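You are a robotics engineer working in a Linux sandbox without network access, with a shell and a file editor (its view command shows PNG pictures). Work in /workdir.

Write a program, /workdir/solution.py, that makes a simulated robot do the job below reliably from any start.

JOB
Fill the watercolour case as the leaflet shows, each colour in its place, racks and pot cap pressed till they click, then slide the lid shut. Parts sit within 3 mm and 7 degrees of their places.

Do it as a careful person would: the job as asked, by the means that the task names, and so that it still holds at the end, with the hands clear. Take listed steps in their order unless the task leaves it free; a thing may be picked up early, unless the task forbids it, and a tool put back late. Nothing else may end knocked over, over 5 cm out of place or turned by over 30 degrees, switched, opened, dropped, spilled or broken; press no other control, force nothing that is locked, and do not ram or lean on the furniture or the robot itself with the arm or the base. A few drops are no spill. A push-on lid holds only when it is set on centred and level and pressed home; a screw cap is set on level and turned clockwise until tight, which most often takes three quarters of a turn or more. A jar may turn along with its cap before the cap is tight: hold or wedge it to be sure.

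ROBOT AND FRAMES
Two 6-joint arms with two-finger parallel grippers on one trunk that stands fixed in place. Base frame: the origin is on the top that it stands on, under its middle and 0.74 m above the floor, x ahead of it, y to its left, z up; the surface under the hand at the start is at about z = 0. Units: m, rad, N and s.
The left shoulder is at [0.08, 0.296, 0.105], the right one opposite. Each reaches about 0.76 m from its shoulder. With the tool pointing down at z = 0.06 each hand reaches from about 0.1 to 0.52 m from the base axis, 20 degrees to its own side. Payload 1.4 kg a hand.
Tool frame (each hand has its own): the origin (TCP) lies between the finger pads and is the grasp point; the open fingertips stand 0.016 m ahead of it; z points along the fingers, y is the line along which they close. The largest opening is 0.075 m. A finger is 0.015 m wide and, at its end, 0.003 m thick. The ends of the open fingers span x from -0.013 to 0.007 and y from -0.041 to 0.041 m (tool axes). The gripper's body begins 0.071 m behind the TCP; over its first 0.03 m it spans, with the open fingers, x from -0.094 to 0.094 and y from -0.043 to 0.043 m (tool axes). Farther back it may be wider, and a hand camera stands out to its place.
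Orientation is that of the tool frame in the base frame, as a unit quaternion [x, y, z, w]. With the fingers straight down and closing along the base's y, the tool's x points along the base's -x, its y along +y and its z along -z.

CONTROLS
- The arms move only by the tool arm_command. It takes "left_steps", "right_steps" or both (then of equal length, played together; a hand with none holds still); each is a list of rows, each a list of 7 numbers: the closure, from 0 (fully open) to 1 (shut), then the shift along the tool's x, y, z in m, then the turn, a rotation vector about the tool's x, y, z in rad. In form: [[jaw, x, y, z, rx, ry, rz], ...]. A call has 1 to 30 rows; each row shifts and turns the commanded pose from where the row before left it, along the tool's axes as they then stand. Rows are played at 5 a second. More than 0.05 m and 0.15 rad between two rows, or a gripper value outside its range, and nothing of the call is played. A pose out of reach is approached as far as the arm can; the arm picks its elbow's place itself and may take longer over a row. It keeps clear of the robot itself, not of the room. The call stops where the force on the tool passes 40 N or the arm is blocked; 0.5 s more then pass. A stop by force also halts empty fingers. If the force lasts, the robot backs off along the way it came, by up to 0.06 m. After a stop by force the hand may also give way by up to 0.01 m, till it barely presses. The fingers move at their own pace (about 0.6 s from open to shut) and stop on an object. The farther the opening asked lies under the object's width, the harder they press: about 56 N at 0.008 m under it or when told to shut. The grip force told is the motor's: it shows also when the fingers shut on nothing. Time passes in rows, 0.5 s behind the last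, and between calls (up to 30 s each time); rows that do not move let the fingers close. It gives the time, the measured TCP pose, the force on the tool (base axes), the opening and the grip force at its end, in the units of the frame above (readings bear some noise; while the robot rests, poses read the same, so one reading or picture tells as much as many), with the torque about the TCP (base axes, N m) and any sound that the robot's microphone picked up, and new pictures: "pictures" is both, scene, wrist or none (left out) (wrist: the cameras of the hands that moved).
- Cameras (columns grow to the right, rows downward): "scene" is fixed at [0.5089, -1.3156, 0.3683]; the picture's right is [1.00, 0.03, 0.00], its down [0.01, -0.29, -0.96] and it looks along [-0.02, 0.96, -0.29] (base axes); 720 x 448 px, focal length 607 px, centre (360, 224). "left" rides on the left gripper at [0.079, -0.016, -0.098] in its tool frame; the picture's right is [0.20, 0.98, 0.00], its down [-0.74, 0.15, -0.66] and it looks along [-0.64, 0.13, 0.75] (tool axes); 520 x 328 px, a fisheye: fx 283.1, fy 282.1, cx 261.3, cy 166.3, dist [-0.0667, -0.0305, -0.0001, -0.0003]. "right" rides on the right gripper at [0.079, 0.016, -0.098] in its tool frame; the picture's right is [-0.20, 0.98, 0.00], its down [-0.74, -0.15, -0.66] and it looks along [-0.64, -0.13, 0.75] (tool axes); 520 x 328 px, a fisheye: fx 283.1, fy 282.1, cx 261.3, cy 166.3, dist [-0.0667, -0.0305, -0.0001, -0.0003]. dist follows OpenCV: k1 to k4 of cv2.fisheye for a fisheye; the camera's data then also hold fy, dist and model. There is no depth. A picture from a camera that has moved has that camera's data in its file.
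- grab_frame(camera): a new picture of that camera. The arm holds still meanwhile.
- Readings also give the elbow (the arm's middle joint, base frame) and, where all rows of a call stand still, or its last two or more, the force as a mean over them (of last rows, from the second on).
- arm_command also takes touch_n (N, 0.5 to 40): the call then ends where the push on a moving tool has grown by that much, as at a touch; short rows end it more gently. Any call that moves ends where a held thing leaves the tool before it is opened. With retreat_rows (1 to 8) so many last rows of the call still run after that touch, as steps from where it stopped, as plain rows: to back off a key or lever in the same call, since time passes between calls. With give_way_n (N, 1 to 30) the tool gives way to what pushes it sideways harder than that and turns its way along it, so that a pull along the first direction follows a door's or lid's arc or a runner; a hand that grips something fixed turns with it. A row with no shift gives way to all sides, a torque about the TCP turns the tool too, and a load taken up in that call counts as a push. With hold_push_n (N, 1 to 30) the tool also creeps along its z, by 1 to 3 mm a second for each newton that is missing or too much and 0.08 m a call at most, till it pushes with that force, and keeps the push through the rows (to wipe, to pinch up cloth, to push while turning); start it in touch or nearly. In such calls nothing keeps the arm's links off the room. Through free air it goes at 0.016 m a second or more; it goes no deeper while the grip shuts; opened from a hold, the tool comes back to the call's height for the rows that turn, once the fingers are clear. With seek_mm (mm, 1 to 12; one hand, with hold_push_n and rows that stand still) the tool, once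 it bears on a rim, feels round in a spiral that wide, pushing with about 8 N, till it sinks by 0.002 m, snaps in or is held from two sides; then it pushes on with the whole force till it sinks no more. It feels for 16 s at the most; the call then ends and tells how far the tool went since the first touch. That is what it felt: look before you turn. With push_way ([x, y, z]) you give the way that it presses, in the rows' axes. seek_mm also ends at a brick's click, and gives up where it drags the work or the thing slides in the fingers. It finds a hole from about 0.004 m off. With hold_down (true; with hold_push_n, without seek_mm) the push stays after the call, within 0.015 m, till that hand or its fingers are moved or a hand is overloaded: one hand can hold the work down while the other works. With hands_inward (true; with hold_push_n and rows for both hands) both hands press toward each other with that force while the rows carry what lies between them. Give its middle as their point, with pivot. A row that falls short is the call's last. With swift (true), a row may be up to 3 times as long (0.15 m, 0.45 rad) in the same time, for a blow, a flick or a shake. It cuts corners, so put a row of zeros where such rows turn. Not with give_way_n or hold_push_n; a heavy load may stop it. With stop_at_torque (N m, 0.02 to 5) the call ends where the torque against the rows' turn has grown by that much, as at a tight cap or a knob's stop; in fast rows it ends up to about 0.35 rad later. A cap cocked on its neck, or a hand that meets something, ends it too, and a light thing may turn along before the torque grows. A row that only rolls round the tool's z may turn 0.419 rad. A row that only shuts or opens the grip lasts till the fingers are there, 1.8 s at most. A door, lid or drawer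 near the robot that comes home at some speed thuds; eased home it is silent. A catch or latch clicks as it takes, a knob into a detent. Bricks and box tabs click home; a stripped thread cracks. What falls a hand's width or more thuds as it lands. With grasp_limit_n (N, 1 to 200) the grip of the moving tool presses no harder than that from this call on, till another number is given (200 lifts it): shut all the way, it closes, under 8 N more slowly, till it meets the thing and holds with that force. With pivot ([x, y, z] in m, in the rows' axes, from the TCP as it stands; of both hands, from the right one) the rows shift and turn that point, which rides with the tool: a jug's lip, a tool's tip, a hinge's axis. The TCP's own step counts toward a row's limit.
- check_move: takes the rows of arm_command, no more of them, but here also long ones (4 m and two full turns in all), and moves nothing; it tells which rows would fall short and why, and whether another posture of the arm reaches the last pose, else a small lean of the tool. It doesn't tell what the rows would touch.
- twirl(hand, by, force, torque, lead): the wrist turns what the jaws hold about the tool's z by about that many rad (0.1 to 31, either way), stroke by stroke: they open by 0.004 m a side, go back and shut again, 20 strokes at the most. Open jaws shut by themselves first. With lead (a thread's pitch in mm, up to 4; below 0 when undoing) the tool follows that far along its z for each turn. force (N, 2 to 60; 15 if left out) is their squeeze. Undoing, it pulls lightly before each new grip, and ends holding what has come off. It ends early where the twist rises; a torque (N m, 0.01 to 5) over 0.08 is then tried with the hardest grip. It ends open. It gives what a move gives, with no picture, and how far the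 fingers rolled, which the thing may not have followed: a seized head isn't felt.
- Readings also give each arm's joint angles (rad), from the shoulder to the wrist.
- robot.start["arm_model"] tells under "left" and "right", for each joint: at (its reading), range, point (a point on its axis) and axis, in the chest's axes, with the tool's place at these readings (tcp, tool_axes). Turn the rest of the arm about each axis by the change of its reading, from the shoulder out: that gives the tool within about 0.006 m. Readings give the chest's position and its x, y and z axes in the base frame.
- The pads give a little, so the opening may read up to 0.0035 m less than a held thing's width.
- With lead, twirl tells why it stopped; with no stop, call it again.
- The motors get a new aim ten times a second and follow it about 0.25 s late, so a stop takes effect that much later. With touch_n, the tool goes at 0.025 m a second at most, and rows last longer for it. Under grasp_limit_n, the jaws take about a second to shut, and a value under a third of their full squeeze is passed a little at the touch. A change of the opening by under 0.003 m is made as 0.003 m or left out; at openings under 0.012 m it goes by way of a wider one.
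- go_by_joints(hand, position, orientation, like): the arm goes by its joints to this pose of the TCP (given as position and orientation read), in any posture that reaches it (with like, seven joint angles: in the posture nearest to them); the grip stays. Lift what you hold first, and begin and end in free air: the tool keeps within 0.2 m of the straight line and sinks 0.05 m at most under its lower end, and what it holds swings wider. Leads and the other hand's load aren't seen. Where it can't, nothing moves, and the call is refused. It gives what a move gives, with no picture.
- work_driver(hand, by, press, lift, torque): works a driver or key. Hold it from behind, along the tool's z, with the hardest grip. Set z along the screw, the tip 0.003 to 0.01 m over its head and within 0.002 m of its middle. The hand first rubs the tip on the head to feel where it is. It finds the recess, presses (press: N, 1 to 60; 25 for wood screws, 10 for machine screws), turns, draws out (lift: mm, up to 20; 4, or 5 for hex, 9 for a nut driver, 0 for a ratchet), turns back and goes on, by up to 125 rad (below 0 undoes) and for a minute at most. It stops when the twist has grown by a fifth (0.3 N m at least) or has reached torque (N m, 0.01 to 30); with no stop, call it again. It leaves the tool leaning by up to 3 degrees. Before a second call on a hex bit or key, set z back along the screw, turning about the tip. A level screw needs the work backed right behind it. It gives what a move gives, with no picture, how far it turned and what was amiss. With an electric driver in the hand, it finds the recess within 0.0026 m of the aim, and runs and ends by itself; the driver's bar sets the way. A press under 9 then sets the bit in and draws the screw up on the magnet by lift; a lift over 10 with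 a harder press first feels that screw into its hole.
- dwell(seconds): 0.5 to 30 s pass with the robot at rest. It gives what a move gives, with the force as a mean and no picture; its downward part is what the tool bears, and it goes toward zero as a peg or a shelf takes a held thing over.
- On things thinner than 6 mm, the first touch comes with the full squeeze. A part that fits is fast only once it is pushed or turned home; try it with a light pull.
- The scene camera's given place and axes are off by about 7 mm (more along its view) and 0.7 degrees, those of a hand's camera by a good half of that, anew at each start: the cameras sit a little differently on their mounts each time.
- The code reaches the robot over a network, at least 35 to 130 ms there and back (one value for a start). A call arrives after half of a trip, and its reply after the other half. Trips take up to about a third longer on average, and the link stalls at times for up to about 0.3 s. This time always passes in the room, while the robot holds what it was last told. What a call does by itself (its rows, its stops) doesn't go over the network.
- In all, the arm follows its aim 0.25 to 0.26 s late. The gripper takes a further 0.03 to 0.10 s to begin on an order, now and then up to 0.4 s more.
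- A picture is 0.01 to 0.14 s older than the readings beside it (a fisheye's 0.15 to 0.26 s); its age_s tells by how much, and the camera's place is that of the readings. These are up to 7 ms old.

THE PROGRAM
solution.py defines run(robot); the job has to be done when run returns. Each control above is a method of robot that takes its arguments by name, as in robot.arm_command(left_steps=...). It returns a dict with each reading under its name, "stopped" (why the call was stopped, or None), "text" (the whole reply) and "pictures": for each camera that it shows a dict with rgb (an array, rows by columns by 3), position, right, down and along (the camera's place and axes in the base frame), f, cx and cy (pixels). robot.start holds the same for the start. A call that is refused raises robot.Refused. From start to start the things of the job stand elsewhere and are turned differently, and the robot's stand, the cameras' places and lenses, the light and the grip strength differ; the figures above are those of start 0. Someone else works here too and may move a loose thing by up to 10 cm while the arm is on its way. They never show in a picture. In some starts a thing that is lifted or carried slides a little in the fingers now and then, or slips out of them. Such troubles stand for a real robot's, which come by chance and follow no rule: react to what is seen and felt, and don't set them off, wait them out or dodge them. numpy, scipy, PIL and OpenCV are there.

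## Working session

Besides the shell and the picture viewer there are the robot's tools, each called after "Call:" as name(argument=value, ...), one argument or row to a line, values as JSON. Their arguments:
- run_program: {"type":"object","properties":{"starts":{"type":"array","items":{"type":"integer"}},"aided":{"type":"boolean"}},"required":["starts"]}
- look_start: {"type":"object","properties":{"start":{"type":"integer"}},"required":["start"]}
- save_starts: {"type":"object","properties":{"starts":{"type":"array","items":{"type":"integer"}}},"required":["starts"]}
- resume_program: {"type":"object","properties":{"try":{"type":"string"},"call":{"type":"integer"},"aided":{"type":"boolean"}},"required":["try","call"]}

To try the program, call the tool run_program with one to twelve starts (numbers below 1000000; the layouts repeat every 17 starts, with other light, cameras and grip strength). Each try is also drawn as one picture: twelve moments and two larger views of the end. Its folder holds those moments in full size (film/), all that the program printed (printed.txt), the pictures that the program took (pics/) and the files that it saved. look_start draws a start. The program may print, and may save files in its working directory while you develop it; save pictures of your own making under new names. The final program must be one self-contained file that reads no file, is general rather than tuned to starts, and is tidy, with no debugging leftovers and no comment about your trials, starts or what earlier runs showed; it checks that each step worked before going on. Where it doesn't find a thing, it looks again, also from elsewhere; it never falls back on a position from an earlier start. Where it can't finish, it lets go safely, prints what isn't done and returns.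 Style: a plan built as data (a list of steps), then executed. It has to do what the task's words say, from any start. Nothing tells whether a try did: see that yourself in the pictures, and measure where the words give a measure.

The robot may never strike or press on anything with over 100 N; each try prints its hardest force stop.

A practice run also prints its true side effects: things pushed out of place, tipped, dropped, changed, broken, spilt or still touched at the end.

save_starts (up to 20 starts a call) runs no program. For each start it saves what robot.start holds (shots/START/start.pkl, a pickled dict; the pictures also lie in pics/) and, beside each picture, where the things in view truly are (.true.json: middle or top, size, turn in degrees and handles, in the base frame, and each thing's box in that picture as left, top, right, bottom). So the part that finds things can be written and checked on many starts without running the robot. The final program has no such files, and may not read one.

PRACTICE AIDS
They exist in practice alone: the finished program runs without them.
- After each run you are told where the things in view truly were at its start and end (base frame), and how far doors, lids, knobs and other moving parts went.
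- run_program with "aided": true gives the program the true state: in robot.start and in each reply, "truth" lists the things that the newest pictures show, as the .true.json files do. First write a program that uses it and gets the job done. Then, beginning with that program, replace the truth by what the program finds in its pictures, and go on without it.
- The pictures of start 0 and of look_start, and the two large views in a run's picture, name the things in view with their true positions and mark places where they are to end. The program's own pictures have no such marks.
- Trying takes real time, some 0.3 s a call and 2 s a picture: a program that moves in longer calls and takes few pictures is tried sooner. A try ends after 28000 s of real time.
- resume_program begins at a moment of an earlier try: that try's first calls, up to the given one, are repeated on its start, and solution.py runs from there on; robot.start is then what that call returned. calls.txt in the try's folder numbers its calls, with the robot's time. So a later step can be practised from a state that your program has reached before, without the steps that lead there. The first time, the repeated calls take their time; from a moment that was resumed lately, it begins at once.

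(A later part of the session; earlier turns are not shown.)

```bash
cd /workdir && cat src/f_parts.py src/g_room.py
```

```text
# ---------------------------------------------------------------- the parts and how to find them

# Tones on a scale on which the table has TABLE_TONE.
TABLE_TONE, WHITE = 12, {None: (15.5, 15.3, 15.5)}
PAINTS = {"yellow": (17.3, 16, 8.1), "orange": (17.1, 12.1, 7.2), "red": (14.7, 8.2, 8.4), "pink": (17.1, 13, 15),
          "purple": (11.5, 8.9, 13.2), "blue": (8, 9.8, 15.4), "teal": (7.8, 13.8, 14.5), "green": (8.6, 13.1, 8.3),
          "brown": (11.4, 9.4, 8.1), "black": (8.6, 8.5, 8.5)}
TOP_TONES = {"rack": (13.9, 13.8, 14.1), "well": (13.2, 13.1, 13.2), "pot": (11.9, 12, 12.3),
             "cap": (7.5, 9.6, 13.8), "brush": (13, 8.3, 8.5)}


def unlike(tone, colour):
    """The squared distance of a tone from a colour, in units of what shade and glare do to it."""
    seen, wanted = np.log(tone), np.log(colour)
    light = seen.mean(-1) - wanted.mean()
    hue = wanted - wanted.mean()
    off = seen - wanted - light[..., None]
    paler = off @ unit(hue)
    return (light / 0.13) ** 2 + (paler / (0.03 + 0.22 * norm(hue))) ** 2 + (norm(off) ** 2 - paler ** 2) / 0.035 ** 2


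def upright(x, y, z):
    return (-x, -y, 0), (x, y, z)


class Kind:
    """A sort of part: its wire, its boxes in mm, the turns that leave it the same and the ways it can lie."""

    def __init__(self, name, count, wire, boxes, symmetry, turns=(), patch=None, propped=0, weight=0.0, outline=None, warmth=0):
        self.name, self.count, self.wire, self.boxes, self.symmetry = name, count, wire, boxes, symmetry
        self.patch = patch          # where its paint shows, in mm: half length, half width, height
        self.propped = propped      # how high over the board it is laid out
        self.weight = weight        # in N, where it matters
        self.outline, self.warmth = outline, warmth     # a large thing's wire against the table, and the sign of its colour
        self.round = len(symmetry) > 2 and symmetry[1, 2, 2] == 1
        low, high = MM * np.array(boxes[0])
        self.middle, self.half = (low + high) / 2, (high - low) / 2
        self.corners = MM * np.vstack([box_corners(*box) for box in boxes])
        self.surface = np.c_[(*combinations(*(np.linspace(a, b, np.clip(int((b - a) / 0.001), 2, 45)) for a, b in zip(low, high))),)]
        self.surface = self.surface[box_distance(self.surface, low, high) > -1e-6]
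        if self.round:
            self.surface = self.surface[norm(self.surface[:, :2]) <= high[0]]
        self.rim = np.vstack([ring(high[0] / MM, z, ANY) if self.round else loop(rectangle(*high[:2] / MM, z), ANY, 5)
                              for z in (low[2] / MM, high[2] / MM)])[:, :3]
        self.rests = [shift(z=-apply(turn @ pose(-self.middle), self.corners)[:, 2].min()) @ turn @ pose(-self.middle)
                      for turn in (np.eye(4), *turns)]
        radius = self.half.min()
        centres = combinations(*(np.linspace(a + radius, b - radius, 1 + int(np.ceil((b - a - 2 * radius) / 0.03 - 1e-6)))
                                 for a, b in zip(low, high)))
        self.balls = np.c_[(*centres, np.full(len(centres[0]), radius))]

    def upper_wire(self, eye, up=UP):
        """The wire without the low edges of a tall part, which a seat may hide."""
        wire = self.wire(eye, up)
        return wire[wire[:, 2] > self.middle[2] + 0.002] if self.half[2] > 0.006 and up[2] > 0.7 else wire


HALF_TURN, ALL_ROUND = np.array([0, np.pi]), np.arange(24) * 15 * DEG
ON_SIDE, ON_END, OVER = rot_y(np.pi / 2), rot_x(np.pi / 2), rot_y(np.pi)
PAN_KIND = Kind("pan", 10, pan_wire, [upright(10, 15, 14)], rot_z(HALF_TURN), (ON_SIDE, ON_END, OVER), (6, 10, 13))
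RACK_KIND = Kind("rack", 2, rack_wire, [upright(*RACK)], rot_z(HALF_TURN))
WELL_KIND = Kind("well", 2, well_wire, [upright(16, 16, 17)], rot_z(ALL_ROUND), (ON_SIDE,))
POT_KIND = Kind("pot", 1, pot_wire, [upright(19, 19, 24)], rot_z(ALL_ROUND), (ON_SIDE,))
CAP_KIND = Kind("cap", 1, cap_wire, [upright(CAP[0], *CAP)], rot_z(ALL_ROUND), (), (11, 11, 10))
BRUSH_KIND = Kind("brush", 1, brush_wire, [((-80, -4.5, -4.5), (80, 4.5, 4.5))], rot_x(ALL_ROUND), (), (35, 1, 3), 7.5)
LID_KIND = Kind("lid", 1, lid_wire, [upright(*LID), upright(*HANDLE)], rot_z(HALF_TURN), propped=7, weight=1.8)
CASE_KIND = Kind("case", 1, case_wire, [upright(CASE_LENGTH, CASE_WIDTH, CASE_HEIGHT)], rot_z([0]), outline=case_outline, warmth=1)
BOARD_KIND = Kind("board", 2, board_wire, [upright(*BOARD_SIZE, BOARD_HEIGHT)], rot_z([0]), weight=6, outline=board_outline, warmth=-1)
KINDS = (LID_KIND, RACK_KIND, BRUSH_KIND, CAP_KIND, WELL_KIND, POT_KIND, PAN_KIND)


@dataclass(eq=False)
class Part:
    kind: Kind
    T: np.ndarray
    score: float = 0.0
    tone: np.ndarray = None
    colour: str = None          # of a pan's paint, once that has been seen
    seat: np.ndarray = None     # its pose in the case, once it is there
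    drags: int = 0              # how often it has been dragged

    @property
    def middle(self):
        return apply(self.T, self.kind.middle)

    def overlaps(self, other):
        return any(box_distance(apply(inv(a.T), b.middle) - a.kind.middle, -a.kind.half, a.kind.half) < 0.9 * b.kind.half[:2].min()
                   for a, b in ((self, other), (other, self)))


def paint_at(view, kind, T):
    """The tone of a part's paint if it lies at T, or None where that doesn't show."""
    if kind.patch is None:
        return None
    if kind is not BRUSH_KIND and apply(inv(T), view.eye)[2] < MM * kind.patch[2] + 0.2 * norm(view.eye - T[:3, 3]):
        return None
    x, y = combinations(np.linspace(-1, 1, 5), np.linspace(-1, 1, 5))
    pixels = view.project(apply(T, MM * np.c_[x, y, 1 + 0 * x] * kind.patch))
    shown = view.sees(pixels)
    return np.median(sample(view.tone, pixels[shown]), 0) if shown.sum() > 5 else None


class Mosaic:
    """Several views merged into a plan of the edges that lie at a height over the ground."""
    STEP, WAYS = 0.0015, 12

    def __init__(self, views, ground, low, high, height):
        x, y = np.meshgrid(*(np.arange(a, b, self.STEP) for a, b in zip(low, high)))
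        self.points = np.dstack([x, y, ground(np.dstack([x, y, 0 * x]), 0.01) + height])
        edges, self.seen = np.zeros(x.shape + (2,), np.float32), np.zeros(x.shape, np.float32)
        for view in views:
            rows, columns = np.nonzero(worth(view, self.points[::8, ::8]) > 0.01)
            if len(rows) == 0:
                continue
            window = tuple(slice(max(0, 8 * i.min() - 8), 8 * i.max() + 8) for i in (rows, columns))
            weight = cv2.erode(np.float32(worth(view, self.points[window])), np.ones((3, 3)))
            plan = sample(view.tone, view.project(self.points[window]))
            gx, gy = (cv2.Sobel(plan, cv2.CV_32F, *order, scale=1 / 8) for order in ((1, 0), (0, 1)))
            tensor = np.dstack([(gx * gx - gy * gy).mean(2), 2 * (gx * gy).mean(2), (gx * gx + gy * gy).mean(2)])
            tensor = cv2.GaussianBlur(tensor, (0, 0), 0.9)
            edges[window] += tensor[..., :2] * (weight / (tensor[..., 2] + 0.16 ** 2))[..., None]
            self.seen[window] += weight
        edges /= self.seen[..., None] + 0.01
        angles = 2 * np.pi * np.arange(self.WAYS) / self.WAYS
        self.maps = [np.pad(edges @ np.float32([-np.cos(a), -np.sin(a)]), 100) for a in angles]

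    def peaks(self, wire, period):
        """The level poses that best fit a wire seen from above, the best first."""
        wire = wire[np.linspace(0, len(wire) - 1, min(len(wire), 56)).astype(int)]
        height, width = self.seen.shape
        best, turn = np.full((height, width), -1, np.float32), np.zeros((height, width))
        for yaw in np.arange(0, period + 1e-6, np.clip(0.003 / norm(wire[:, :2]).max(), 0.035, 0.17)):
            spots = np.round(apply(rot_z(yaw), wire[:, :3]) / self.STEP).astype(int) + 100
            ways = np.round((np.arctan2(wire[:, 4], wire[:, 3]) + yaw) * self.WAYS / np.pi).astype(int) % self.WAYS
            total = np.zeros((height, width), np.float32)
            for (u, v, _), way in zip(spots, ways):
                total += self.maps[way][v:v + height, u:u + width]
            turn[total > best] = yaw
            np.maximum(best, total, out=best)
        best /= len(wire)
        rows, columns = np.nonzero((best == cv2.dilate(best, np.ones((9, 9)))) & (best > 0.17))
        found = sorted(zip(best[rows, columns], rows, columns), reverse=True)[:80]
        return [pose(self.points[r, c]) @ rot_z(turn[r, c]) for _, r, c in found]


# ---------------------------------------------------------------- the room and ways through it

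WALL = 0.17
SLATS = [((13, y - 4, 0), (113, y + 4, 14)) for y in (75, -75)]
BRUSH_RESTS = [((-57, y - 3, 0), (-39, y + 3, 13.5)) for y in (55, -48)]
PRONGS = [((x - 2, y - 3, 0), (x + 2, y + 3, 20)) for x in (-55, -41) for y in (55, -48)]
FORKS = [((x - 3, -7.5, 0), (x + 3, 7.5, 34)) for x in (-110, 26.5)]
PARKED = np.array([0, -0.75, 2.15, 1.2, 0, 0])
HEADROOM = 0.02


def posture(reach, height, tilt):
    """The angles that hold the tool so far out and up, tilted outward by so many degrees."""
    return inverse(0.105 * UP, shift(reach, 0, height) @ rot_y(-tilt * DEG) @ DOWN)


def lifted(arm, q, height):
    """Angles near q that hold the tool about that much higher."""
    J = jacobian(arm.root, q, forward(arm.root, q)[:3, 3]) * np.array([1, 1, 1, 0.15, 0.15, 0.15])[:, None]
    return q + J.T @ np.linalg.solve(J @ J.T + 0.0005 * np.eye(6), np.r_[height * UP, 0, 0, 0])


class Room:
    """What is known to stand where, and how clear of it an arm stays."""

    def __init__(self, arms, bench):
        self.arms, self.bench = arms, bench
        self.leaflet, self.leaflet_doubt = bench, (0.035, 0.15)
        self.boards, self.case, self.parts = [], None, []
        self.mishaps = []       # the tool's poses at troubles, to be shunned
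        self.random = np.random.default_rng(0)

    def other(self, arm):
        return self.arms[1 - self.arms.index(arm)]

    def look(self, arm):
        return arm.look(np.vstack([MAST_BALLS, arm_balls(arm.root, arm.q)[0], self.other(arm).balls()]))

    def put_case(self, T):
        self.case.T = level(T)
        for part in self.parts:
            if part.seat is not None:
                part.T = self.case.T @ part.seat

    def ground(self, points, soft=0.001, grow=0.0):
        """The height of the table or board under points."""
        half = MM * np.array(BOARD_SIZE) + grow
        beside = [box_distance(apply(inv(board.T), points)[..., :2], -half, half) for board in self.boards]
        return MM * BOARD_HEIGHT * ramp(np.min(beside, 0), soft, -soft)

    def furniture(self):
        """The boards and the case as boxes: a pose, and a low and a high corner in mm."""
        if self.case is None:
            return [(self.bench, (-600, -750, 0), (0, 750, CASE_HEIGHT))]
        return ([(board.T, *board.kind.boxes[0]) for board in self.boards]
                + [(self.boards[1].T, *box) for box in SLATS + BRUSH_RESTS]
                + [(self.case.T, *box) for box in CASE_WALLS + FORKS])

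    def boxes(self, skip=()):
        prongs = [(board.T, *box) for board in self.boards[1:] for box in PRONGS]
        return self.furniture() + prongs + [(part.T, *box) for part in self.parts if part not in skip for box in part.kind.boxes]

    def support(self, points, grow):
        """The height of what lies under points, loose parts aside, with each thing grown a little."""
        heights = np.zeros(len(points))
        for T, low, high in self.furniture() + [(part.T, *part.kind.boxes[0]) for part in self.parts if part.seat is not None]:
            over = box_distance(apply(inv(T), points)[:, :2], MM * np.array(low[:2]), MM * np.array(high[:2])) < grow
            heights[over] = np.maximum(heights[over], T[2, 3] + MM * high[2])
        return heights

    def settled(self, kind, T, grow=0.0):
        """The pose in which a part comes to rest if let down from the level pose T."""
        points = apply(T, kind.surface)
        points = points[points[:, 2] < points[:, 2].min() + 0.0008]
        support = self.support(points, grow)
        middle, slope = apply(T, kind.middle), np.zeros(2)
        for step in (0.07, 0.012, 0.002):
            slopes = slope + step * np.c_[(*combinations(around(6, 1), around(6, 1)),)]
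            lifts = (support - points[:, 2] - slopes @ (points - middle)[:, :2].T).max(1)
            best = (lifts + 0.0005 * norm(slopes)).argmin()
            slope = slopes[best]
        return pose(middle + lifts[best] * UP) @ rot((slope[1], -slope[0], 0)) @ pose(-middle) @ T

    def low_gap(self, balls, boxes):
        """The gap between balls and the table with these boxes on it, as far as it is small."""
        gaps = balls[..., 2] - balls[..., 3]
        low = gaps < MM * CASE_HEIGHT + 2 * HEADROOM
        near, least = balls[low], gaps[low]
        for T, *corners in boxes if len(near) else ():
            corners = MM * np.array(corners)
            centre, size = apply(T, corners.mean(0)), norm(corners[1] - corners[0]) / 2 + 2 * HEADROOM
            close = norm(near[:, :2] - centre[:2]) - near[:, 3] < size
            gap = box_distance(apply(inv(T), near[close, :3]), *corners) - near[close, 3]
            least[close] = np.minimum(least[close], gap)
        gaps[low] = least
        return gaps.min(-1)

    def plan_gap(self, poses, outline, boxes):
        """Seen from above, how far an outline at each pose stays from boxes, the robot, the leaflet and the table's edge."""
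        depth, width = np.array(self.leaflet_doubt) / MM
        boxes = boxes + [(pose(arm.root), *upright(*FOOT / MM)) for arm in self.arms] + [(np.eye(4), *upright(70, 70, 0))]
        boxes.append((self.leaflet, (-depth, -LEAFLET_WIDTH - width, 0), (300, LEAFLET_WIDTH + width, 0)))
        gaps, size = np.full(len(poses), 2 * HEADROOM), norm(outline).max() + 2 * HEADROOM
        for T, low, high, sign in [(*box, 1) for box in boxes] + [(self.bench, (-570, -700), (WALL / MM, 700), -1)]:
            def gap(points):
                return sign * box_distance(points[..., :2], MM * np.array(low[:2]), MM * np.array(high[:2]))
            near = (gaps > -0.03) & (gap(apply(inv(T), poses[:, :3, 3])) < size)
            gaps[near] = np.minimum(gaps[near], gap(apply(inv(T) @ poses[near], outline)).min(-1))
        return gaps

    def high_gap(self, balls):
        """The gap between balls and the leaflet, the wall and the camera mast."""
        x, y, z = np.moveaxis(apply(inv(self.leaflet), balls[..., :3]), -1, 0)
        (back, top), (depth, width) = MM * np.array(LEAFLET_TOP), self.leaflet_doubt
        leaflet = np.max([(z * back - x * top) / np.hypot(back, top) - depth, np.abs(y) - MM * LEAFLET_WIDTH - width, z - top - depth], 0)
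        wall = WALL - apply(inv(self.bench), balls[..., :3])[..., 0]
        return np.minimum((np.minimum(leaflet, wall) - balls[..., 3]).min(-1), ball_gap(balls, MAST_BALLS))

    def clearance(self, arm, q, gap, load=None, boxes=None, planning=False):
        """How clear of everything an arm is at each of the angles q, with load as balls in the tool frame."""
        upper, fore, tool = arm_balls(arm.root, q)
        balls = hand_balls(arm.side, gap) if load is None else np.vstack([load, hand_balls(arm.side, gap)])
        hand = placed(tool, balls)
        whole = np.concatenate([hand[..., ::2, :], hand[..., -1:, :], fore, upper[..., 3:, :]], -2)
        other = self.other(arm)
        other = other.outline(self.parked(other) if planning else other.q)
        return np.min([self.low_gap(np.concatenate([hand, fore[..., -2:, :]], -2), self.boxes([arm.held]) if boxes is None else boxes),
                       self.high_gap(whole), ball_gap(whole, other) - 0.008,
                       2 * arm.self_gap(q, gap), 0.7 * arm.slack(q)], 0)

    def route(self, arm, goal):
        """Angles that lead to goal with headroom, which is less only near the ends; short steps where it is small."""
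        start, random = arm.q, self.random
        gap = max(arm.gap, arm.opening)
        boxes = self.boxes([arm.held]) + [(self.bench, (-600, -750, 0), (0, 750, CASE_HEIGHT - 15))]    # the case may be anywhere

        def paced(vias):
            path = [start, *vias, goal]
            legs = [np.linspace(a, b, 3 + int(40 * np.abs(a - b) @ (0.7, 0.6, 0.5, 0.3, 0.3, 0.15))) for a, b in zip(path, path[1:])]
            q = np.vstack(legs)
            if arm.slack(q).min() < min(0.01, arm.slack(start)):
                return None
            gaps = self.clearance(arm, q, gap, arm.load, boxes)
            needed = [gaps[end] - 0.002 + 0.03 * np.abs(q - q[end]).max(1) for end in (0, -1)]
            if np.any(gaps < np.minimum(np.min(needed, 0), HEADROOM)):
                return None
            poses = forward(arm.root, q)
            steps = between(poses[:-1], poses[1:])
            lengths = np.max([norm(steps[:, :3]), 0.3 * norm(steps[:, 3:]), 0.3 * np.abs(np.diff(q, axis=0)).max(1)], 0)
            rows = np.r_[0, np.cumsum(lengths / np.clip(0.8 * gaps[1:], 0.01, 0.037))]
            return np.transpose([np.interp(np.linspace(0, rows[-1], int(rows[-1]) + 2)[1:], rows, angles) for angles in q.T])

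        def folded(q, like):
            return np.r_[q[0], like[1:5], q[5]]

        tries = [[]]
        for height in (0.02, 0.045, 0.08, 0.13):
            a, b = lifted(arm, start, height), lifted(arm, goal, height)
            tries += [[a], [b], [a, b]]
        for like in (posture(0.3, 0.17, 8), posture(0.17, 0.16, 5), PARKED):
            for ends in ((start, goal), (lifted(arm, start, 0.06), lifted(arm, goal, 0.06))):
                a, b = (folded(q, like) for q in ends)
                tries += [[ends[0], *vias, ends[1]] for vias in ([a], [b], [a, b])]
        for count in [1] * 30 + [2] * 90:
            yaws = random.uniform(min(start[0], goal[0]) - 0.6, max(start[0], goal[0]) + 0.6, count)
            tries.append([np.r_[yaw, random.choice([PARKED, posture(random.uniform(0.16, 0.4), 0.17, 8)])[1:5],
                                random.choice([start[5], goal[5], random.uniform(-2, 2)])] for yaw in yaws])
        for vias in tries:
            if (path := paced(vias)) is not None:
                return path
        raise Trouble(f"the {arm.name} arm has no free way")

    def travel(self, arm, goal, **options):
        arm.follow(self.route(arm, goal), **options)

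    def parked(self, arm):
        """The angles that fold an arm over its base, turned away from the other one if there is room."""
        goals = PARKED + np.outer(arm.side * np.array([1.4, 1.7, 1.1, 2, 0.7, 2.3, 0.3, 0, -0.4, -0.8]), np.eye(6)[0])
        return goals[np.argmax([min(self.high_gap(arm.outline(q)), HEADROOM) for q in goals])]
```

```bash
cd /workdir && cat src/j_grasps.py src/j_slides.py
```

```text
# ---------------------------------------------------------------- choosing grasps

HOVER, SPARE = 0.055, 0.014
TIP = MM * np.array([[-6, 0, 16], [7, 0, 16]])      # the corners of a fingertip, in the tool frame


@dataclass(eq=False)
class Grasp:
    T: np.ndarray       # the tool in the part's frame as it takes hold
    shut: np.ndarray    # the same once the fingers have shut and lined the part up
    opening: float
    width: float
    cost: float         # of taking the part so
    fitting: float      # the cost of leading it into its seat so


def across(centre, lever, width, swings, turn=np.eye(4), most=30, skews=(0,), cost=0.0, floor=-np.inf):
    """Grasps that close along the y axis of turn, swung about it from straight down and skewed; in mm and degrees."""
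    poses = turn @ rot_y(np.multiply(swings, DEG)) @ DOWN
    poses[:, :3, 3] = MM * (centre - poses[:, :3, 2] * lever)
    grasps = []
    for T, swing in zip(poses @ pose(-PAD), swings):
        T[2, 3] += max(0, MM * floor - apply(T, TIP)[:, 2].min())
        for skew in skews if abs(swing) < 55 else (0,):
            askew = pose(MM * np.array(centre)) @ rot_z(skew * DEG) @ pose(-MM * np.array(centre))
            grasps.append(Grasp(askew @ T, T, MM * (width + 0.2 * abs(skew)) + SPARE, MM * width,
                                cost + abs(skew) / 20, (swing / 15) ** 2 if abs(swing) <= most else np.inf))
    return grasps


def by_the_rim(radius, height, wall):
    """Slanting grasps of a cup's near wall, for one that is too far away to be taken across."""
    grasps = []
    for tilt, end in zip(*combinations(np.array([35, 45, 52, 58, 66, 74]) * DEG, HALF_TURN)):
        opening = height * np.sin(tilt) + 6
        T = shift(0, -MM * radius, 0.004) @ rot_x(tilt) @ shift(0, MM * opening / 2, 0.016)
        shut = shift(0, MM * (wall / 2 - radius), MM * 0.4 * height + 0.016)
        grasps.append(Grasp(T @ rot_z(end) @ DOWN, shut @ rot_z(end) @ DOWN, MM * opening, MM * wall, 2, np.inf))
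    return grasps


ROUND_ABOUT, FROM_ABOVE, ASKEW = np.arange(-180, 180, 7.5), np.arange(-52.5, 53, 7.5), (0, -12, 12, -24, 24)
GRASPS = {
    "pan": across((0, 0, 7), (5, 9, 4), 30, ROUND_ABOUT, skews=ASKEW) + across((0, 0, 7), (5, 9, 2), 20, ROUND_ABOUT, rot_z(np.pi / 2), -1),
    "rack": across((0, 0, 5), (0, 0, 2.5), 37, FROM_ABOVE, skews=ASKEW[:3], floor=1.5),
    "well": across((0, 0, 8.5), (0, 0, 5), 32, ROUND_ABOUT) + by_the_rim(16, 17, 2.5),
    "pot": across((0, 0, 12), (0, 0, 6), 38, ROUND_ABOUT) + by_the_rim(19, 24, 1.5),
    "cap": across((0, 0, 4.5), (0, 0, 1), 43, FROM_ABOVE, floor=1.2),
    "brush": [grasp for end in HALF_TURN for x in (0, -25, 25, -70)
              for grasp in across((x, 0, 0), (0, 0, 0), 9, FROM_ABOVE, rot_z(end), 30 if abs(x) < 30 else -1, cost=abs(x) / 50, floor=-3.7)],
    "lid": across((0, 0, 12), (0, 0, 1), 14, FROM_ABOVE, most=23, skews=ASKEW[:3], floor=6),
    "case": [grasp for end in HALF_TURN
             for centre, width, yaw in [((x, y, 37), 10, 0) for x in (-90, -45, 0, 45, 90) for y in (70, -70)] + [((-124, 0, 37), 8, np.pi / 2)]
             for grasp in across(centre, (0, 0, 0), width, (0, -15, 15, -30, 30), rot_z(yaw + end), cost=abs(centre[0]) / 100)],
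}


def hover(T, height=HOVER):
    """The pose that a tool pose is approached from."""
    return pose(height * unit(UP - T[..., :3, 2])) @ T


def tool_costs(room, arm, tools, opening, boxes):
    """How awkward it is to bring the tool to each pose from its hover; infinite where that can't be done."""
    q = inverse(arm.root, np.array([tools, hover(tools, HOVER / 3), hover(tools)]))
    slack, tilt = arm.slack(q).min(0), tilt_of(tools @ DOWN)
    costs, able = np.full(slack.shape, np.inf), (slack > 0.02) & (tilt < 65 * DEG)
    if able.any():
        gaps = room.clearance(arm, q[:, able], opening, None, boxes, planning=True)
        gaps = np.minimum(gaps[0] + 0.002, gaps[1:].min(0))
        costs[able] = np.where(gaps > 0.002, ramp(gaps, 0.006, 0.002), np.inf)
    for T in room.mishaps:
        costs += 1.5 * ramp(norm(tools[..., :3, 3] - T[:3, 3]), 0.12, 0.07) * ramp(norm(norm(tools[..., :3, :3] - T[:3, :3])), 0.6, 0.15)
    return costs + (tilt / (45 * DEG)) ** 2 + 0.6 * ramp(slack, 0.25, 0.02) + 0.03 * np.nan_to_num(np.abs(q[0, ..., 4:]) @ (3, 1))


def grasp_costs(room, arm, part, T, boxes, taking, snug=0.0):
    """For each grasp of a part at T, how awkward it is and which of the part's equal poses goes best with it."""
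    grasps = GRASPS[part.kind.name]
    openings = np.array([grasp.opening - snug for grasp in grasps])
    tools = (T @ part.kind.symmetry) @ np.array([grasp.T if taking else grasp.shut for grasp in grasps])[:, None]
    costs = np.zeros(tools.shape[:2]) + np.array([grasp.cost for grasp in grasps])[:, None] * taking
    for opening in np.unique(openings):
        costs[openings == opening] += tool_costs(room, arm, tools[openings == opening], opening, boxes)
    return costs.min(1), costs.argmin(1)


def uneven(room, kind, poses):
    """Whether a part at each pose would lie on or by the edge of a board."""
    rim = kind.rim[::4]
    return np.ptp(room.ground(apply(poses, rim + 0.008 * unit(rim * (1, 1, 0)))), axis=-1) > 0


def free_places(room, part, arms):
    """A few level poses on even ground, clear of other things, that the arms reach with ease."""
    kind, points = part.kind, bench_points(room)
    points[:, 2] = room.ground(points)
    boxes = [(T, np.subtract(low, high[2] / 2), np.add(high, high[2] / 2)) for T, low, high in room.boxes([part]) if high[2] > BOARD_HEIGHT]
    reaches = np.array([norm(points[:, :2] - arm.root[:2]) for arm in arms])
    places = []
    for arm, reach in zip(arms, reaches):
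        for yaw in [0] if kind.round else np.arange(0, (2 if kind is BRUSH_KIND else 1) * np.pi, np.pi / 4):
            poses = pose(points) @ rot_z(heading(points - arm.root) + yaw)
            gaps = room.plan_gap(poses, kind.rim, boxes)
            costs = np.where(gaps > 0.008, 3 * ramp(gaps, 0.04, 0.005), np.inf) + 3 * uneven(room, kind, poses)
            for off in (reach - 0.3, reach - 0.42, np.abs(reaches - 0.33).max(0)):
                best = (costs + 8 * np.abs(off) + norm(points - part.middle)).argmin()
                places += [poses[best]] * bool(np.isfinite(costs[best]))
                costs = costs + ramp(norm(points - points[best]), 0.1, 0.03)
    return places


@dataclass
class Move:
    arm: Arm
    grasp: Grasp
    start: np.ndarray       # of the part's equal poses at either end, those that the grasp goes with
    end: np.ndarray
    cost: float = 0.0       # of taking the part
    last: bool = False      # whether it ends in the seat


def first_move(room, arms, part, seat, fitters=()):
    """The first of the easiest moves, with regrasps where needed, by which one of the fitters seats a part.

    Without a seat the part is to stand upright anywhere. None if there are no such moves.
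    """
    kind, grasps = part.kind, GRASPS[part.kind.name]

    def options(T, taking, skip=(), snug=0.0):
        boxes = room.boxes([part, *skip])
        return [T, *map(np.array, zip(*(grasp_costs(room, arm, part, T, boxes, taking, snug) for arm in arms)))]

    def price(a, b):
        return 1.5 + (a[1] + b[1]).min()

    here, goals = options(part.T, True), []
    if any(arm.held is part for arm in arms):
        here[1] = np.where([[arm.held is part and arm.grasp is grasp for grasp in grasps] for arm in arms], 0, np.inf)
    if seat is not None:
        beneath = [other for other in room.parts if other.seat is not None and other.kind in (RACK_KIND, POT_KIND)
                   and norm((other.T - seat)[:2, 3]) < other.kind.half.max()]
        goals = [options(seat, False, beneath, 0.004)]
        goals[0][1] = 2 * goals[0][1] + [[grasp.fitting if arm in fitters else np.inf for grasp in grasps] for arm in arms]
    ways = [(price(here, goal), goal) for goal in goals]
    if np.isfinite(here[1]).any() and min([cost for cost, _ in ways], default=np.inf) > 3.5:
        places = free_places(room, part, arms)
        stands = [options(room.settled(kind, place @ kind.rests[0]), False) for place in places]
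        onward = [min((price(options(stand[0], True), goal) for goal in goals), default=0) for stand in stands]
        ways += [(price(here, stand) + cost, stand) for stand, cost in zip(stands, onward)]
        if not any(np.isfinite(cost) for cost, _ in ways):
            sides = [options(place @ rot_z(end) @ rest, False) for place in places for end in HALF_TURN for rest in kind.rests[1:2]]
            ways += [(price(here, side) + min(price(side, stand) + cost for stand, cost in zip(stands, onward)), side)
                     for side in stands + sides]
    cost, there = min(ways, key=lambda way: way[0], default=(np.inf, None))
    if not np.isfinite(cost):
        return None
    best = np.unravel_index((here[1] + there[1]).argmin(), here[1].shape)
    start, end = (T @ kind.symmetry[which[best]] for T, _, which in (here, there))
    return Move(arms[best[0]], grasps[best[1]], start, end, here[1][best], any(there is goal for goal in goals))


def farthest_move(room, arms, part, path):
    """The move that slides a thing farthest along a path of poses, and the poses that it takes it through."""
    grasps, options = [grasp for grasp in GRASPS[part.kind.name] if np.array_equal(grasp.T, grasp.shut)], []
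    for arm in arms:
        for poses in path @ part.kind.symmetry[:, None]:
            tools = poses[:, None] @ np.array([grasp.T for grasp in grasps])
            costs = tool_costs(room, arm, tools[0], grasps[0].opening, room.boxes([part]))
            able = np.isfinite(tool_costs(room, arm, tools, grasps[0].opening, []))
            for grasp, cost, count, T in zip(grasps, costs, np.cumprod(able, 0).sum(0), tools[0]):
                options.append((cost + grasp.cost + 3 * norm(T[:3, 3] - arm.root) - count, arm, grasp, poses[:count]))
    cost, arm, grasp, poses = min(options, key=lambda option: option[0])
    if not np.isfinite(cost):
        raise Trouble(f"the {part.kind.name} is out of reach")
    return Move(arm, grasp, poses[0], poses[-1]), poses


# ---------------------------------------------------------------- dragging with a fingertip

SLANTS = np.array([rot_y(-pitch) @ rot_x(side) @ DOWN @ rot_z(roll) for pitch, side, roll in zip(*combinations(
    np.array([-60, -45, -30, -15, 0, 15, 30, 40, 50, 56, 62]) * DEG, np.array([0, -20, 20]) * DEG,
    np.array([0, -45, 45, -90, 90, -110, 110]) * DEG))])


def fingertip(tools):
    """The point of the shut fingers that touches first, in the tool frame."""
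    corners = np.vstack([TIP + (0, side, 0) for side in (0.002, -0.002)])
    weights = np.exp(-(tools[..., 2, :3] @ corners.T) / 0.002)
    return weights @ corners / weights.sum(-1, keepdims=True)


@dataclass
class Drag:
    arm: Arm
    part: Part
    tool: np.ndarray        # as the fingertip touches
    way: np.ndarray
    gain: float


def dragged(part, points, ways):
    """Where a thing gets to when points of it are drawn along ways: it trails behind them."""
    levers = (points - part.middle)[..., :2]
    askew = wrap(heading(ways) - heading(levers))
    rate = norm(levers) / (norm(levers) ** 2 + (0.6 * norm(part.kind.half[:2])) ** 2)
    turn = askew - 2 * np.arctan(np.tan(askew / 2) * np.exp(-rate * norm(ways)))
    return pose(points + ways) @ rot_z(turn) @ pose(-points) @ part.T


def remoteness(room, arms, kind, poses):
    """About how hard a part is to take at each pose: too far, askew out there, by the robot's foot or on an edge."""
    middles, costs = apply(poses, kind.middle), []
    for arm in arms:
        out = (middles - arm.root)[..., :2]
        askew = np.sin(yaw_of(poses) - heading(out)) * (not kind.round)
        costs.append((np.maximum(norm(out) - 0.4, 0) / 0.15) ** 2 + 3 * ramp(norm(out), 0.5, 0.68) * askew ** 2)
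    near = [box_distance((middles - arm.root)[..., :2], -FOOT[:2], FOOT[:2]) for arm in room.arms] + [norm(middles[..., :2]) - 0.06]
    return np.min(costs, 0) + 3 * ramp(np.min(near, 0), 0.1, 0) + 0.8 * uneven(room, kind, poses) * (kind is not LID_KIND)


def best_drag(room, arms, part, cost_of):
    """The drag of a thing that lowers the cost of its pose most; None if there is none."""
    kind, underside = part.kind, apply(part.T, part.kind.corners)[:, 2].min()
    spots = np.c_[(*combinations(*(around(max(half - 0.015, 0), 0.04) for half in kind.half[:2]), kind.middle[2] + kind.half[2]),)]
    points = apply(part.T, spots)
    ways = apply(rot_z(np.arange(16) * np.pi / 8), np.outer(np.arange(1, 9), (0.012, 0, 0)))
    poses = dragged(part, points[:, None, None], ways)
    in_the_way = [(T, low, high) for T, low, high in room.boxes([part]) if T[2, 3] + MM * high[2] > underside + 0.002
                  and box_distance(apply(inv(T) @ part.T, kind.surface)[:, :2], MM * np.array(low[:2]), MM * np.array(high[:2])).min() > 0]
    gaps = room.plan_gap(np.concatenate([[part.T], poses.reshape(-1, 4, 4)]), kind.rim[:len(kind.rim) // 2:2], in_the_way)
    free = np.cumprod(gaps[1:].reshape(poses.shape[:3]) > min(gaps[0] - 0.001, 0.004), -1) > 0
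    gains = cost_of(part.T) - cost_of(poses) - 2 * norm(ways) - 3 * norm(spots[:, None, None, :2])
    gains = np.where(free, gains + 12 * (np.minimum(gaps[1:], 0.025).reshape(free.shape) - min(gaps[0], 0.025)), -np.inf)
    boxes = room.boxes([part]) + [(part.T, *box) for box in kind.boxes[1:]]

    @cache
    def touches(arm, spot):
        tools = rot_z(heading(points[spot] - arm.root)) @ SLANTS
        tools = pose(points[spot]) @ tools @ pose(-fingertip(tools))
        costs = tool_costs(room, arm, shift(z=0.003) @ tools, 0, boxes)
        return tools[np.isfinite(costs)], costs[np.isfinite(costs)]

    best = None
    for index in zip(*np.unravel_index(np.argsort(-gains, None), gains.shape)):
        if gains[index] < max(0.3, best.gain + 0.2 if best else 0):
            break
        for arm in arms:
            tools, costs = touches(arm, index[0])
            if len(tools):
                ends = pose(ways[index[1:]] * np.array([[0.5], [1]]) + 0.003 * UP)[:, None] @ tools
                costs = 0.1 * (costs + tool_costs(room, arm, ends, 0, boxes).max(0))
                if gains[index] - costs.min() > (best.gain if best else 0):
                    best = Drag(arm, part, tools[costs.argmin()], ways[index[1:]], gains[index] - costs.min())
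    return best


# ---------------------------------------------------------------- making room for the lid

CASE_RIM = loop(rectangle(CASE_LENGTH, CASE_WIDTH, 0), ANY, 12)[:, :3]
LID_SHUT = shift(MM * (LID[0] - INNER_LENGTH), 0, MM * GROOVE[0])
LID_CORNER = MM * np.array([-LID[0], LID[1], 0])


def lid_at(x, y=LID[1], z=0.0, yaw=0.0, roll=0.0, pitch=0.0):
    """The lid in the case's frame, by the leading corner on the warm side: mm, from the grooves' floor, and degrees."""
    return shift(MM * x, MM * y, MM * (GROOVE[0] + z)) @ rot_z(yaw * DEG) @ rot_y(pitch * DEG) @ rot_x(-roll * DEG) @ pose(-LID_CORNER)


def entry_costs(arm, poses):
    """How awkward it is to slide the lid in with the case at each pose; best is straight away from the arm's base."""
    out = (apply(poses, lid_at(CASE_LENGTH)[:3, 3]) - arm.root)[..., :2]
    askew = np.abs(wrap(heading(-out) - yaw_of(poses)))
    return np.interp(askew / DEG, (10, 35, 60, 90, 180), (0, 1.5, 4, 6, 7)) + ((norm(out) - 0.27) / 0.12) ** 2


def lid_fits(room, arm, case):
    """Whether an arm can take the lid half way into the case at a pose with one grasp, and home with another."""
    grasps = [grasp for grasp in GRASPS["lid"] if not grasp.cost]
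    lids = case @ np.array([lid_at(x) for x in (CASE_LENGTH + 15, 0, -INNER_LENGTH - 10)])
    if room.plan_gap(lids[:1], CASE_RIM, [])[0] < 0.012:
        return False
    tools = (lids[:, None] @ LID_KIND.symmetry)[:, :, None] @ np.array([grasp.T for grasp in grasps])
    costs = tool_costs(room, arm, tools, 0.03, [])
    return np.min(costs[0] + costs[1] + [grasp.fitting for grasp in grasps]) < 3.5 and costs[2].min() < 2


def slide(*poses):
    """Level poses in small steps through some others."""
    path = [poses[0]]
    for a, b in zip(poses, poses[1:]):
        step = between(a, b)
        path += [nudge(a, share * step) for share in np.linspace(0, 1, 2 + int(norm(step[:3]) / 0.012 + abs(step[5]) / 0.09))[1:]]


def case_path(room, cost_of, suits):
    """A free way for the case to the suitable place that costs least, the way included; None if it stands there."""
    boxes = [(thing.T, *thing.kind.boxes[0]) for thing in room.boards + room.parts if thing.seat is None]
    start = inv(room.bench) @ room.case.T
    x, y, yaws = start[0, 3] + around(0.39, 0.015), start[1, 3] + around(0.6, 0.015), yaw_of(start) + np.arange(48) * 7.5 * DEG
    places = room.bench @ flat(*combinations(x, y, yaws))
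    grid = np.arange(len(places)).reshape(len(x), len(y), len(yaws))
    first, gaps = grid[len(x) // 2, len(y) // 2, 0], room.plan_gap(places, CASE_RIM, boxes)
    free = gaps > min(gaps[first] - 0.002, 0.005)
    pairs = [(grid[:-1], grid[1:]), (grid[:, :-1], grid[:, 1:]), (grid, np.roll(grid, 1, 2))]
    a, b = np.hstack([np.reshape(pair, (2, -1)) for pair in pairs])
    a, b = a[free[a] & free[b]], b[free[a] & free[b]]
    lengths = 0.045 * (1 + ramp(np.minimum(gaps[a], gaps[b]), 0.02, 0))
    efforts, before = dijkstra(csr_matrix((lengths, (a, b)), (grid.size,) * 2), False, first, True)
    goals = np.flatnonzero(np.isfinite(efforts) & ((gaps > 0.012) | (efforts == 0)))
    costs = cost_of(places[goals]) + efforts[goals] + 1.5 * (goals != first)
    goal = next((goal for goal in goals[np.argsort(costs)] if suits(places[goal])), None)
    if goal is None:
        raise Trouble("there is no room for the lid")
    note("case goal", "%.1f" % cost_of(places[[goal]])[0], between(room.bench, places[goal]))
    nodes, corners = [goal], [goal]
    while nodes[-1] != first:
        nodes.append(before[nodes[-1]])
    for k, node in enumerate(nodes[2:], 2):
        if room.plan_gap(slide(places[corners[-1]], places[node]), CASE_RIM, boxes).min() < min(gaps[nodes].min(), 0.012) - 0.001:
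            corners.append(nodes[k - 1])
    return slide(*places[[first] + corners[::-1]]) if goal != first else None
```

```bash
cd /workdir && cat src/k_handler.py
```

```text
# ---------------------------------------------------------------- handling things on the bench

GRIP_FORCES = {"pan": 30, "rack": 40, "well": 20, "pot": 20, "cap": 20, "brush": 25, "lid": 56, "case": 56}
IN_HAND_DOUBT = np.diag([0.0015, 0.0007, 0.0015, 0.01, 0.05, 0.01]) ** 2
NO_FORCE = np.zeros(3)


def close_fit(view, kind, wire, T, doubt, reaches, **options):
    """A fit in one close picture, which tells a small part's distance only roughly."""
    ray = np.r_[unit(apply(T, kind.middle) - view.eye), 0, 0, 0]
    noise = np.outer(ray, ray) * (0.00003 / kind.half.max()) ** 2
    found = fit(view, wire, T, doubt + noise, reaches, paint_at(view, kind, T), **options)
    found.T = nudge(T, doubt @ np.linalg.solve(doubt + noise, between(T, found.T)))
    return found


class Handler:
    """Finds, takes, puts down and drags things, with one arm at a time while the other is parked."""

    def __init__(self, robot):
        self.robot, self.arms = robot, [Arm(robot, "left"), Arm(robot, "right")]
        self.room, self.busy = None, self.arms[0]
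        self.hands = []     # the arms that are near enough to the bench to be of use
        self.homes = []     # where the boards stood

    def use(self, arm):
        if self.busy is not arm:
            self.room.travel(self.busy, self.room.parked(self.busy))
            self.busy = arm

    def go(self, arm, tool):
        """Travel to a pose of the tool and take a picture there."""
        self.use(arm)
        self.room.travel(arm, inverse(arm.root, tool), still=2)
        return self.room.look(arm)

    def draw_back(self, arm):
        arm.glide(hover(arm.tool, 0.015), hover(arm.tool), still=2)
        return self.room.look(arm)

    def survey(self):
        """Find the bench with the scene camera, then all that is on it with the hands' cameras."""
        view = View(self.robot.grab_frame(camera="scene")["pictures"]["scene"])
        view.balance(grey_gain(view.rgb, ~view.blocked))
        view.blocked |= view.cover_balls(np.vstack([arm.balls() for arm in self.arms] + [MAST_BALLS]))
        for arm in self.arms:
            arm.sync()
        bench = find_bench(view)
        if bench is None:
            for arm in self.arms:
                arm.follow([lifted(arm, arm.q, 0.06)])
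            raise Trouble("the leaflet and the boards were not found")
        room = self.room = Room(self.arms, bench)
        points = bench_points(room)

        def away(arm):
            return norm(arm.root[:2] - apply(bench, (-0.25, 0, 0))[:2])

        main, second = sorted(self.arms, key=away)
        self.busy, hands = second, [main, second][:1 + (away(second) < 0.6)]
        self.use(main)
        views = scan(room, main, points, 5, (0, FULL_GAP, 0.03))
        if second in hands:
            self.use(second)
            own, others = (norm(points[:, :2] - arm.root[:2]) for arm in (second, main))
            views += scan(room, second, points[own < np.clip(others + 0.15, 0.35, away(second) + 0.05)], 14, (0, FULL_GAP, 0.03))
        calibrate(room, views)
        find_parts(room, views, points)
        self.hands, self.homes = hands, [board.T for board in room.boards]

    def search(self, middle=None):
        """Look anew at all that lies round a point, or on the whole bench."""
        room, views = self.room, []

        def within(points, radius):
            return norm(points[..., :2] - (points if middle is None else middle)[..., :2]) < radius

        points = bench_points(room)
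        points = points[within(points, 0.24)]
        reaches = np.array([norm(points[:, :2] - arm.root[:2]) - 0.12 * (arm is self.busy) for arm in self.hands])
        for arm in sorted(self.hands, key=lambda arm: arm is not self.busy):
            own = points[reaches.argmin(0) == self.hands.index(arm)]
            if len(own) > 8:
                self.use(arm)
                views += scan(room, arm, own, 4)
        if within(room.case.middle, 0.17):
            room.put_case(relocate(room, room.case, views))
        for board in room.boards:
            if board.drags and within(board.middle, 0.17):
                board.T = relocate(room, board, views)
        held = [arm.held for arm in self.arms]
        room.parts = [part for part in room.parts if part.seat is not None or part in held or not within(part.middle, 0.17)]
        known = len(room.parts)
        find_parts(room, views, points)
        note("search", len(views), "views; found", [(p.colour or p.kind.name, round(p.score, 2)) for p in room.parts[known:]], len(room.parts))

    def recover(self):
        """After a trouble: get the hand clear, look anew at what lies round it and put down what it holds."""
        room, arm = self.room, self.busy
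        if not self.hands:
            return
        if not arm.synced:
            arm.sync()
        part, middle = arm.held, arm.tool[:3, 3]
        room.mishaps.append(arm.tool)
        if part is not None and part.seat is None and arm.gap < max(arm.grasp.width - 0.005, 0.0003):
            room.parts.remove(part)
            arm.held = None
        if arm.held is None or part.seat is not None:
            arm.held = None
            arm.grip(min(max(arm.opening, arm.gap + 0.008), FULL_GAP))
        arm.follow([lifted(arm, arm.q, height) for height in np.linspace(0, np.clip(0.09 - middle[2], 0, 0.06), 5)], 0.012)
        self.search(middle)
        for arm in self.hands:
            if arm.held is not None:
                move = first_move(room, [arm], arm.held, None)
                if move is None:
                    raise Trouble(f"there is no place to put the {arm.held.kind.name}")
                self.put(arm.held, move)

    def spot(self, part, view, reach=0.01, height=0.0015):
        """Fit a thing that should lie at rest in a picture; height is the doubt in that."""
        kind, room = part.kind, self.room
        if part is room.case:
            return self.spot_case(view)
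        view = view.without([apply(other.T, other.kind.corners) for other in room.parts
                             if other is not part and other.seat is not None and other.kind is PAN_KIND])
        size = kind.half.max()
        T = sweep(view, kind.wire, part.T, reach, 0 if kind.round and part.T[2, 2] > 0.9 else reach / 3 / size / DEG, size)
        guesses = [T]
        for grow in (0.003, -0.003) * (reach > 0.005 and part.seat is None):
            rest = room.settled(kind, levelled(T), grow)
            if all(norm(between(guess, rest)[3:]) > 0.08 for guess in guesses):
                guesses.append(rest)
        fits = [close_fit(view, kind, kind.wire, guess, np.diag([0.003, 0.003, height, lean, lean, 0.05]) ** 2, (6, 4, 2.5))
                for guess in guesses for lean in [0.004 + 0.1 * norm(between(guess, levelled(guess))[3:])]]
        found = max(fits, key=lambda found: found.score + 0.03 * (found is fits[0]))
        note("spot", kind.name, part.colour, ["%.2f" % f.score for f in fits], between(part.T, found.T), "tilt %.0f" % (tilt_of(found.T) / DEG))
        if found.score < 0.4:
            raise Trouble(f"the {kind.name} is not where it was")
        part.T = found.T
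        if kind is PAN_KIND and reach > 0.005 and part.T[2, 2] > 0.7 and (tone := top_tone(view, kind, part.T)) is not None:
            colour = min(PAINTS, key=lambda name: unlike(tone, PAINTS[name]) - 6 * (name == part.colour))
            note("  colour", colour, "%.1f" % unlike(tone, PAINTS[colour]), tone)
            known, part.colour = part.colour, colour
            if known not in (None, colour):
                raise Trouble(f"the pan is {colour}, not {known}")
        return part.T

    def spot_held(self, arm, view):
        kind, T, turn = arm.held.kind, view.tool @ arm.hold, both_parts(view.tool)
        found = close_fit(view, kind, kind.upper_wire, T, turn @ IN_HAND_DOUBT @ turn.T, (12, 8, 5, 3, 2),
                          blocked=view.off_lens if kind is PAN_KIND else None,
                          hidden=lambda points, eye: behind(*(apply(inv(self.room.case.T), p) for p in (points, eye)), CASE_WALLS[:4]))
        note("held %.2f n %d" % (found.score, found.count), between(arm.hold, inv(view.tool) @ found.T), "gap %.1f" % (arm.gap / MM))
        arm.hold, arm.held.T = inv(view.tool) @ found.T, found.T

    def spot_case(self, view):
        """The case's pose as a picture has it."""
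        room = self.room
        racks = [part for part in room.parts if part.kind is RACK_KIND and part.seat is not None]
        view = view.without([apply(part.T, part.kind.corners) for part in room.parts
                             if part not in racks and (part.kind is not LID_KIND or part.seat is not None)])

        def wire(eye, up):
            tops = np.vstack([RACK_TOP[:0]] + [RACK_TOP + np.r_[rack.seat[:3, 3], 0, 0, 0, 0] for rack in racks])
            return np.vstack([case_wire(eye), tops[~behind(tops[:, :3], eye, CASE_WALLS)]])

        found = max((fit(view, wire, T, (0.003, 0.003, 0.003, 0.01, 0.01, 0.02), (6, 4, 2.5))
                     for T in (room.case.T, sweep(view, wire, room.case.T, 0.01, 3, 0.1))), key=lambda found: found.score)
        note("case %.2f n %d" % (found.score, found.count), between(room.case.T, found.T))
        if found.score < 0.45:
            raise Trouble("the case is not where it was")
        room.put_case(found.T)
        return found.T

    def feel(self, arm, part, grasp):
        """Touch the ground on both sides of a small part, which tells its height better than pictures; False if it can't."""
        room, tips = self.room, np.vstack([TIP + (0, side * (grasp.opening / 2 + 0.001), 0) for side in (1, -1)])
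        if part.kind in (LID_KIND, CASE_KIND):
            return False

        def heights(tool):
            return np.array([(apply(tool, tips)[:, 2] - room.support(apply(tool, tips), grow)).min() for grow in (0.003, -0.003)])

        wanted, rest = part.T @ grasp.T, room.settled(part.kind, levelled(part.T))
        error = part.middle[2] - apply(rest, part.kind.middle)[2]
        if abs(error) > 0.007 or heights(wanted)[1] - error > 0.016:
            return False
        arm.glide(hover(wanted, 0.012), wanted, shift(z=error - heights(wanted)[1] - 0.006) @ wanted, still=2)
        felt = min(heights(arm.tool), key=lambda height: abs(height - error))
        note("feel: seen %.1f felt" % (error / MM), heights(arm.tool) / MM, arm.force)
        if abs(felt - error) < 0.005:
            ray = unit(part.middle - apply(hover(wanted), arm.mount[:3, 3]))
            part.T = pose((felt - error) * ray / ray[2]) @ part.T
        return True

    def seize(self, part, move):
        """Shut the fingers on a thing where it lies; gives its pose in the tool frame."""
        arm, grasp, kind = move.arm, move.grasp, part.kind
        equal = inv(part.T) @ move.start
        part.T, arm.opening = move.start, grasp.opening
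        if part.seat is not None:
            part.seat = part.seat @ equal
        self.spot(part, self.go(arm, hover(part.T @ grasp.T)))
        felt = self.feel(arm, part, grasp)
        if not felt:
            arm.glide(hover(part.T @ grasp.T, 0.015), part.T @ grasp.T, still=2)
        if kind is not CASE_KIND:
            self.spot(part, self.room.look(arm), 0.004, 0.0004 if felt else 0.0015)
        wanted, allowed = part.T @ grasp.T, np.array([0.002, 0.003, 0.001]) * (3 if kind in (LID_KIND, CASE_KIND) else 1)
        for attempt in range(7):
            miss = apply(inv(wanted) @ arm.tool, PAD) - PAD
            note("miss", between(np.eye(4), inv(wanted) @ arm.tool))
            if np.all(np.abs(miss) < allowed * (1 + attempt / 5)):
                break
            arm.glide(*[hover(wanted, 0.01)] * (attempt > 0), wanted, pace=0.008)
        else:
            raise Trouble(f"the hand did not get to the {kind.name}")
        arm.grip(0, grasp_limit_n=GRIP_FORCES[kind.name])
        miss = apply(inv(wanted) @ arm.tool, PAD) - PAD
        note("gap %.1f" % (arm.gap / MM), arm.reply[arm.name + "_grip_force"], miss / MM)
        if not max(grasp.width - 0.005, 0.0003) < arm.gap < grasp.width + 0.003:
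            raise Trouble(f"the {kind.name} was not gripped")
        return pose(-miss * (1, 0, 1)) @ inv(grasp.shut)

    def take(self, part, move):
        arm = move.arm
        arm.hold, arm.held, arm.grasp = self.seize(part, move), part, move.grasp
        arm.glide(hover(arm.tool), pace=0.02)

    def let_go(self, arm, opening):
        arm.push(NO_FORCE, still=1)
        arm.held.T, arm.held = arm.tool @ arm.hold, None
        arm.grip(opening)

    def put(self, part, move):
        arm = move.arm
        self.spot_held(arm, self.go(arm, hover(move.end @ inv(arm.hold))))
        wanted = move.end @ inv(arm.hold)
        arm.glide(hover(wanted, 0.012), shift(z=0.002) @ wanted, still=0)
        arm.glide(shift(z=-0.003) @ wanted, pace=0.003, forces=(NO_FORCE, -1.5 * UP))
        note("put", between(wanted, arm.tool))
        self.let_go(arm, move.grasp.opening)
        part.T = level(part.T @ inv(move.end) @ level(move.end)) @ inv(level(move.end)) @ move.end
        self.spot(part, self.draw_back(arm))

    def slide(self, part, path, force=NO_FORCE):
        """Take hold of the case or its lid and slide it as far along a path as an arm can."""
        move, path = farthest_move(self.room, self.hands, part, path)
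        note("== slide", part.kind.name, move.arm.name, len(path))
        arm, hold = move.arm, self.seize(part, move)
        ahead = path @ inv(path[0]) @ arm.tool @ hold if part.kind is LID_KIND else path
        arm.glide(*ahead @ inv(hold), forces=(force,))
        note("slid", between(ahead[-1], arm.tool @ hold), arm.force)
        arm.push(NO_FORCE, still=1)
        arm.grip(move.grasp.opening)
        return arm.tool @ hold

    def drag(self, drag):
        """Press the shut fingers on a thing and draw it along."""
        arm, part, room = drag.arm, drag.part, self.room
        tip, before = fingertip(drag.tool), part.T
        spot = apply(inv(before) @ drag.tool, tip)
        note("== drag", part.colour or part.kind.name, "gain %.1f" % drag.gain, spot / MM, drag.way / MM, "tilt %.0f" % (tilt_of(drag.tool @ DOWN) / DEG))
        arm.opening, part.drags = 0, part.drags + 1
        view = self.go(arm, hover(drag.tool))
        if part.kind is not BOARD_KIND:
            self.spot(part, view, height=0.004)
        touch = pose(apply(part.T, spot) - apply(before, spot)) @ drag.tool
        press = -(3 + 1.8 * part.kind.weight) * UP
        pull = press + 0.5 * (part.kind.weight - press[2]) * unit(drag.way)
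        arm.glide(hover(touch, 0.012), shift(z=0.002) @ touch, pace=0.008, still=0)
        arm.glide(shift(z=-0.002) @ touch, pace=0.002, forces=(NO_FORCE, press), point=tip)
        start = apply(arm.tool, tip)
        note("touch", between(touch, arm.tool), arm.force)
        arm.glide(pose(drag.way - 0.002 * UP) @ touch, pace=0.008, forces=(pull,), point=tip)
        way = (apply(arm.tool, tip) - start) * (1, 1, 0)
        note("drawn", way / MM, between(pose(drag.way) @ touch, arm.tool), arm.force)
        arm.push(NO_FORCE, still=1)
        part.T = dragged(part, start, way)
        view = self.draw_back(arm)
        if part.kind is BOARD_KIND:
            return self.search(part.middle)
        part.T = room.settled(part.kind, levelled(part.T))
        self.spot(part, view, 0.018, 0.004)

    def move_case(self, cost_of, suits=lambda place: True):
        """Drag the case by a wall to the suitable place that costs least."""
        room = self.room
        for _ in range(6):
            path = case_path(room, cost_of, suits)
            if path is None:
                return
            room.put_case(self.slide(room.case, path))
            self.spot_case(self.draw_back(self.busy))
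        raise Trouble("the case would not go where it is wanted")

    def bring_nearer(self, part):
        """Drag a part, or the board under the lid, to where it is easier to take; False if that can't be done."""
        room, board = self.room, self.room.boards[1]

        def cost_of(poses):
            return remoteness(room, self.hands, part.kind, poses)

        if part.drags > 4 or part.kind in (WELL_KIND, POT_KIND, BRUSH_KIND):
            return False
        drag = best_drag(room, self.hands, part, cost_of)
        if part.kind is LID_KIND and board.drags < 3 and (drag is None or drag.gain < 1):
            toward = unit(min(((arm.root - part.middle) * (1, 1, 0) for arm in self.hands), key=norm))
            swept = [(pose(0.1 * toward) @ board.T, *board.kind.boxes[0])]
            self.move_case(lambda places: 8 * ramp(room.plan_gap(places, CASE_RIM, swept), 0.01, -0.02))
            drag = best_drag(room, self.hands, board, lambda poses: cost_of(poses @ inv(board.T) @ part.T))
        if drag is not None:
            self.drag(drag)
        return drag is not None
```

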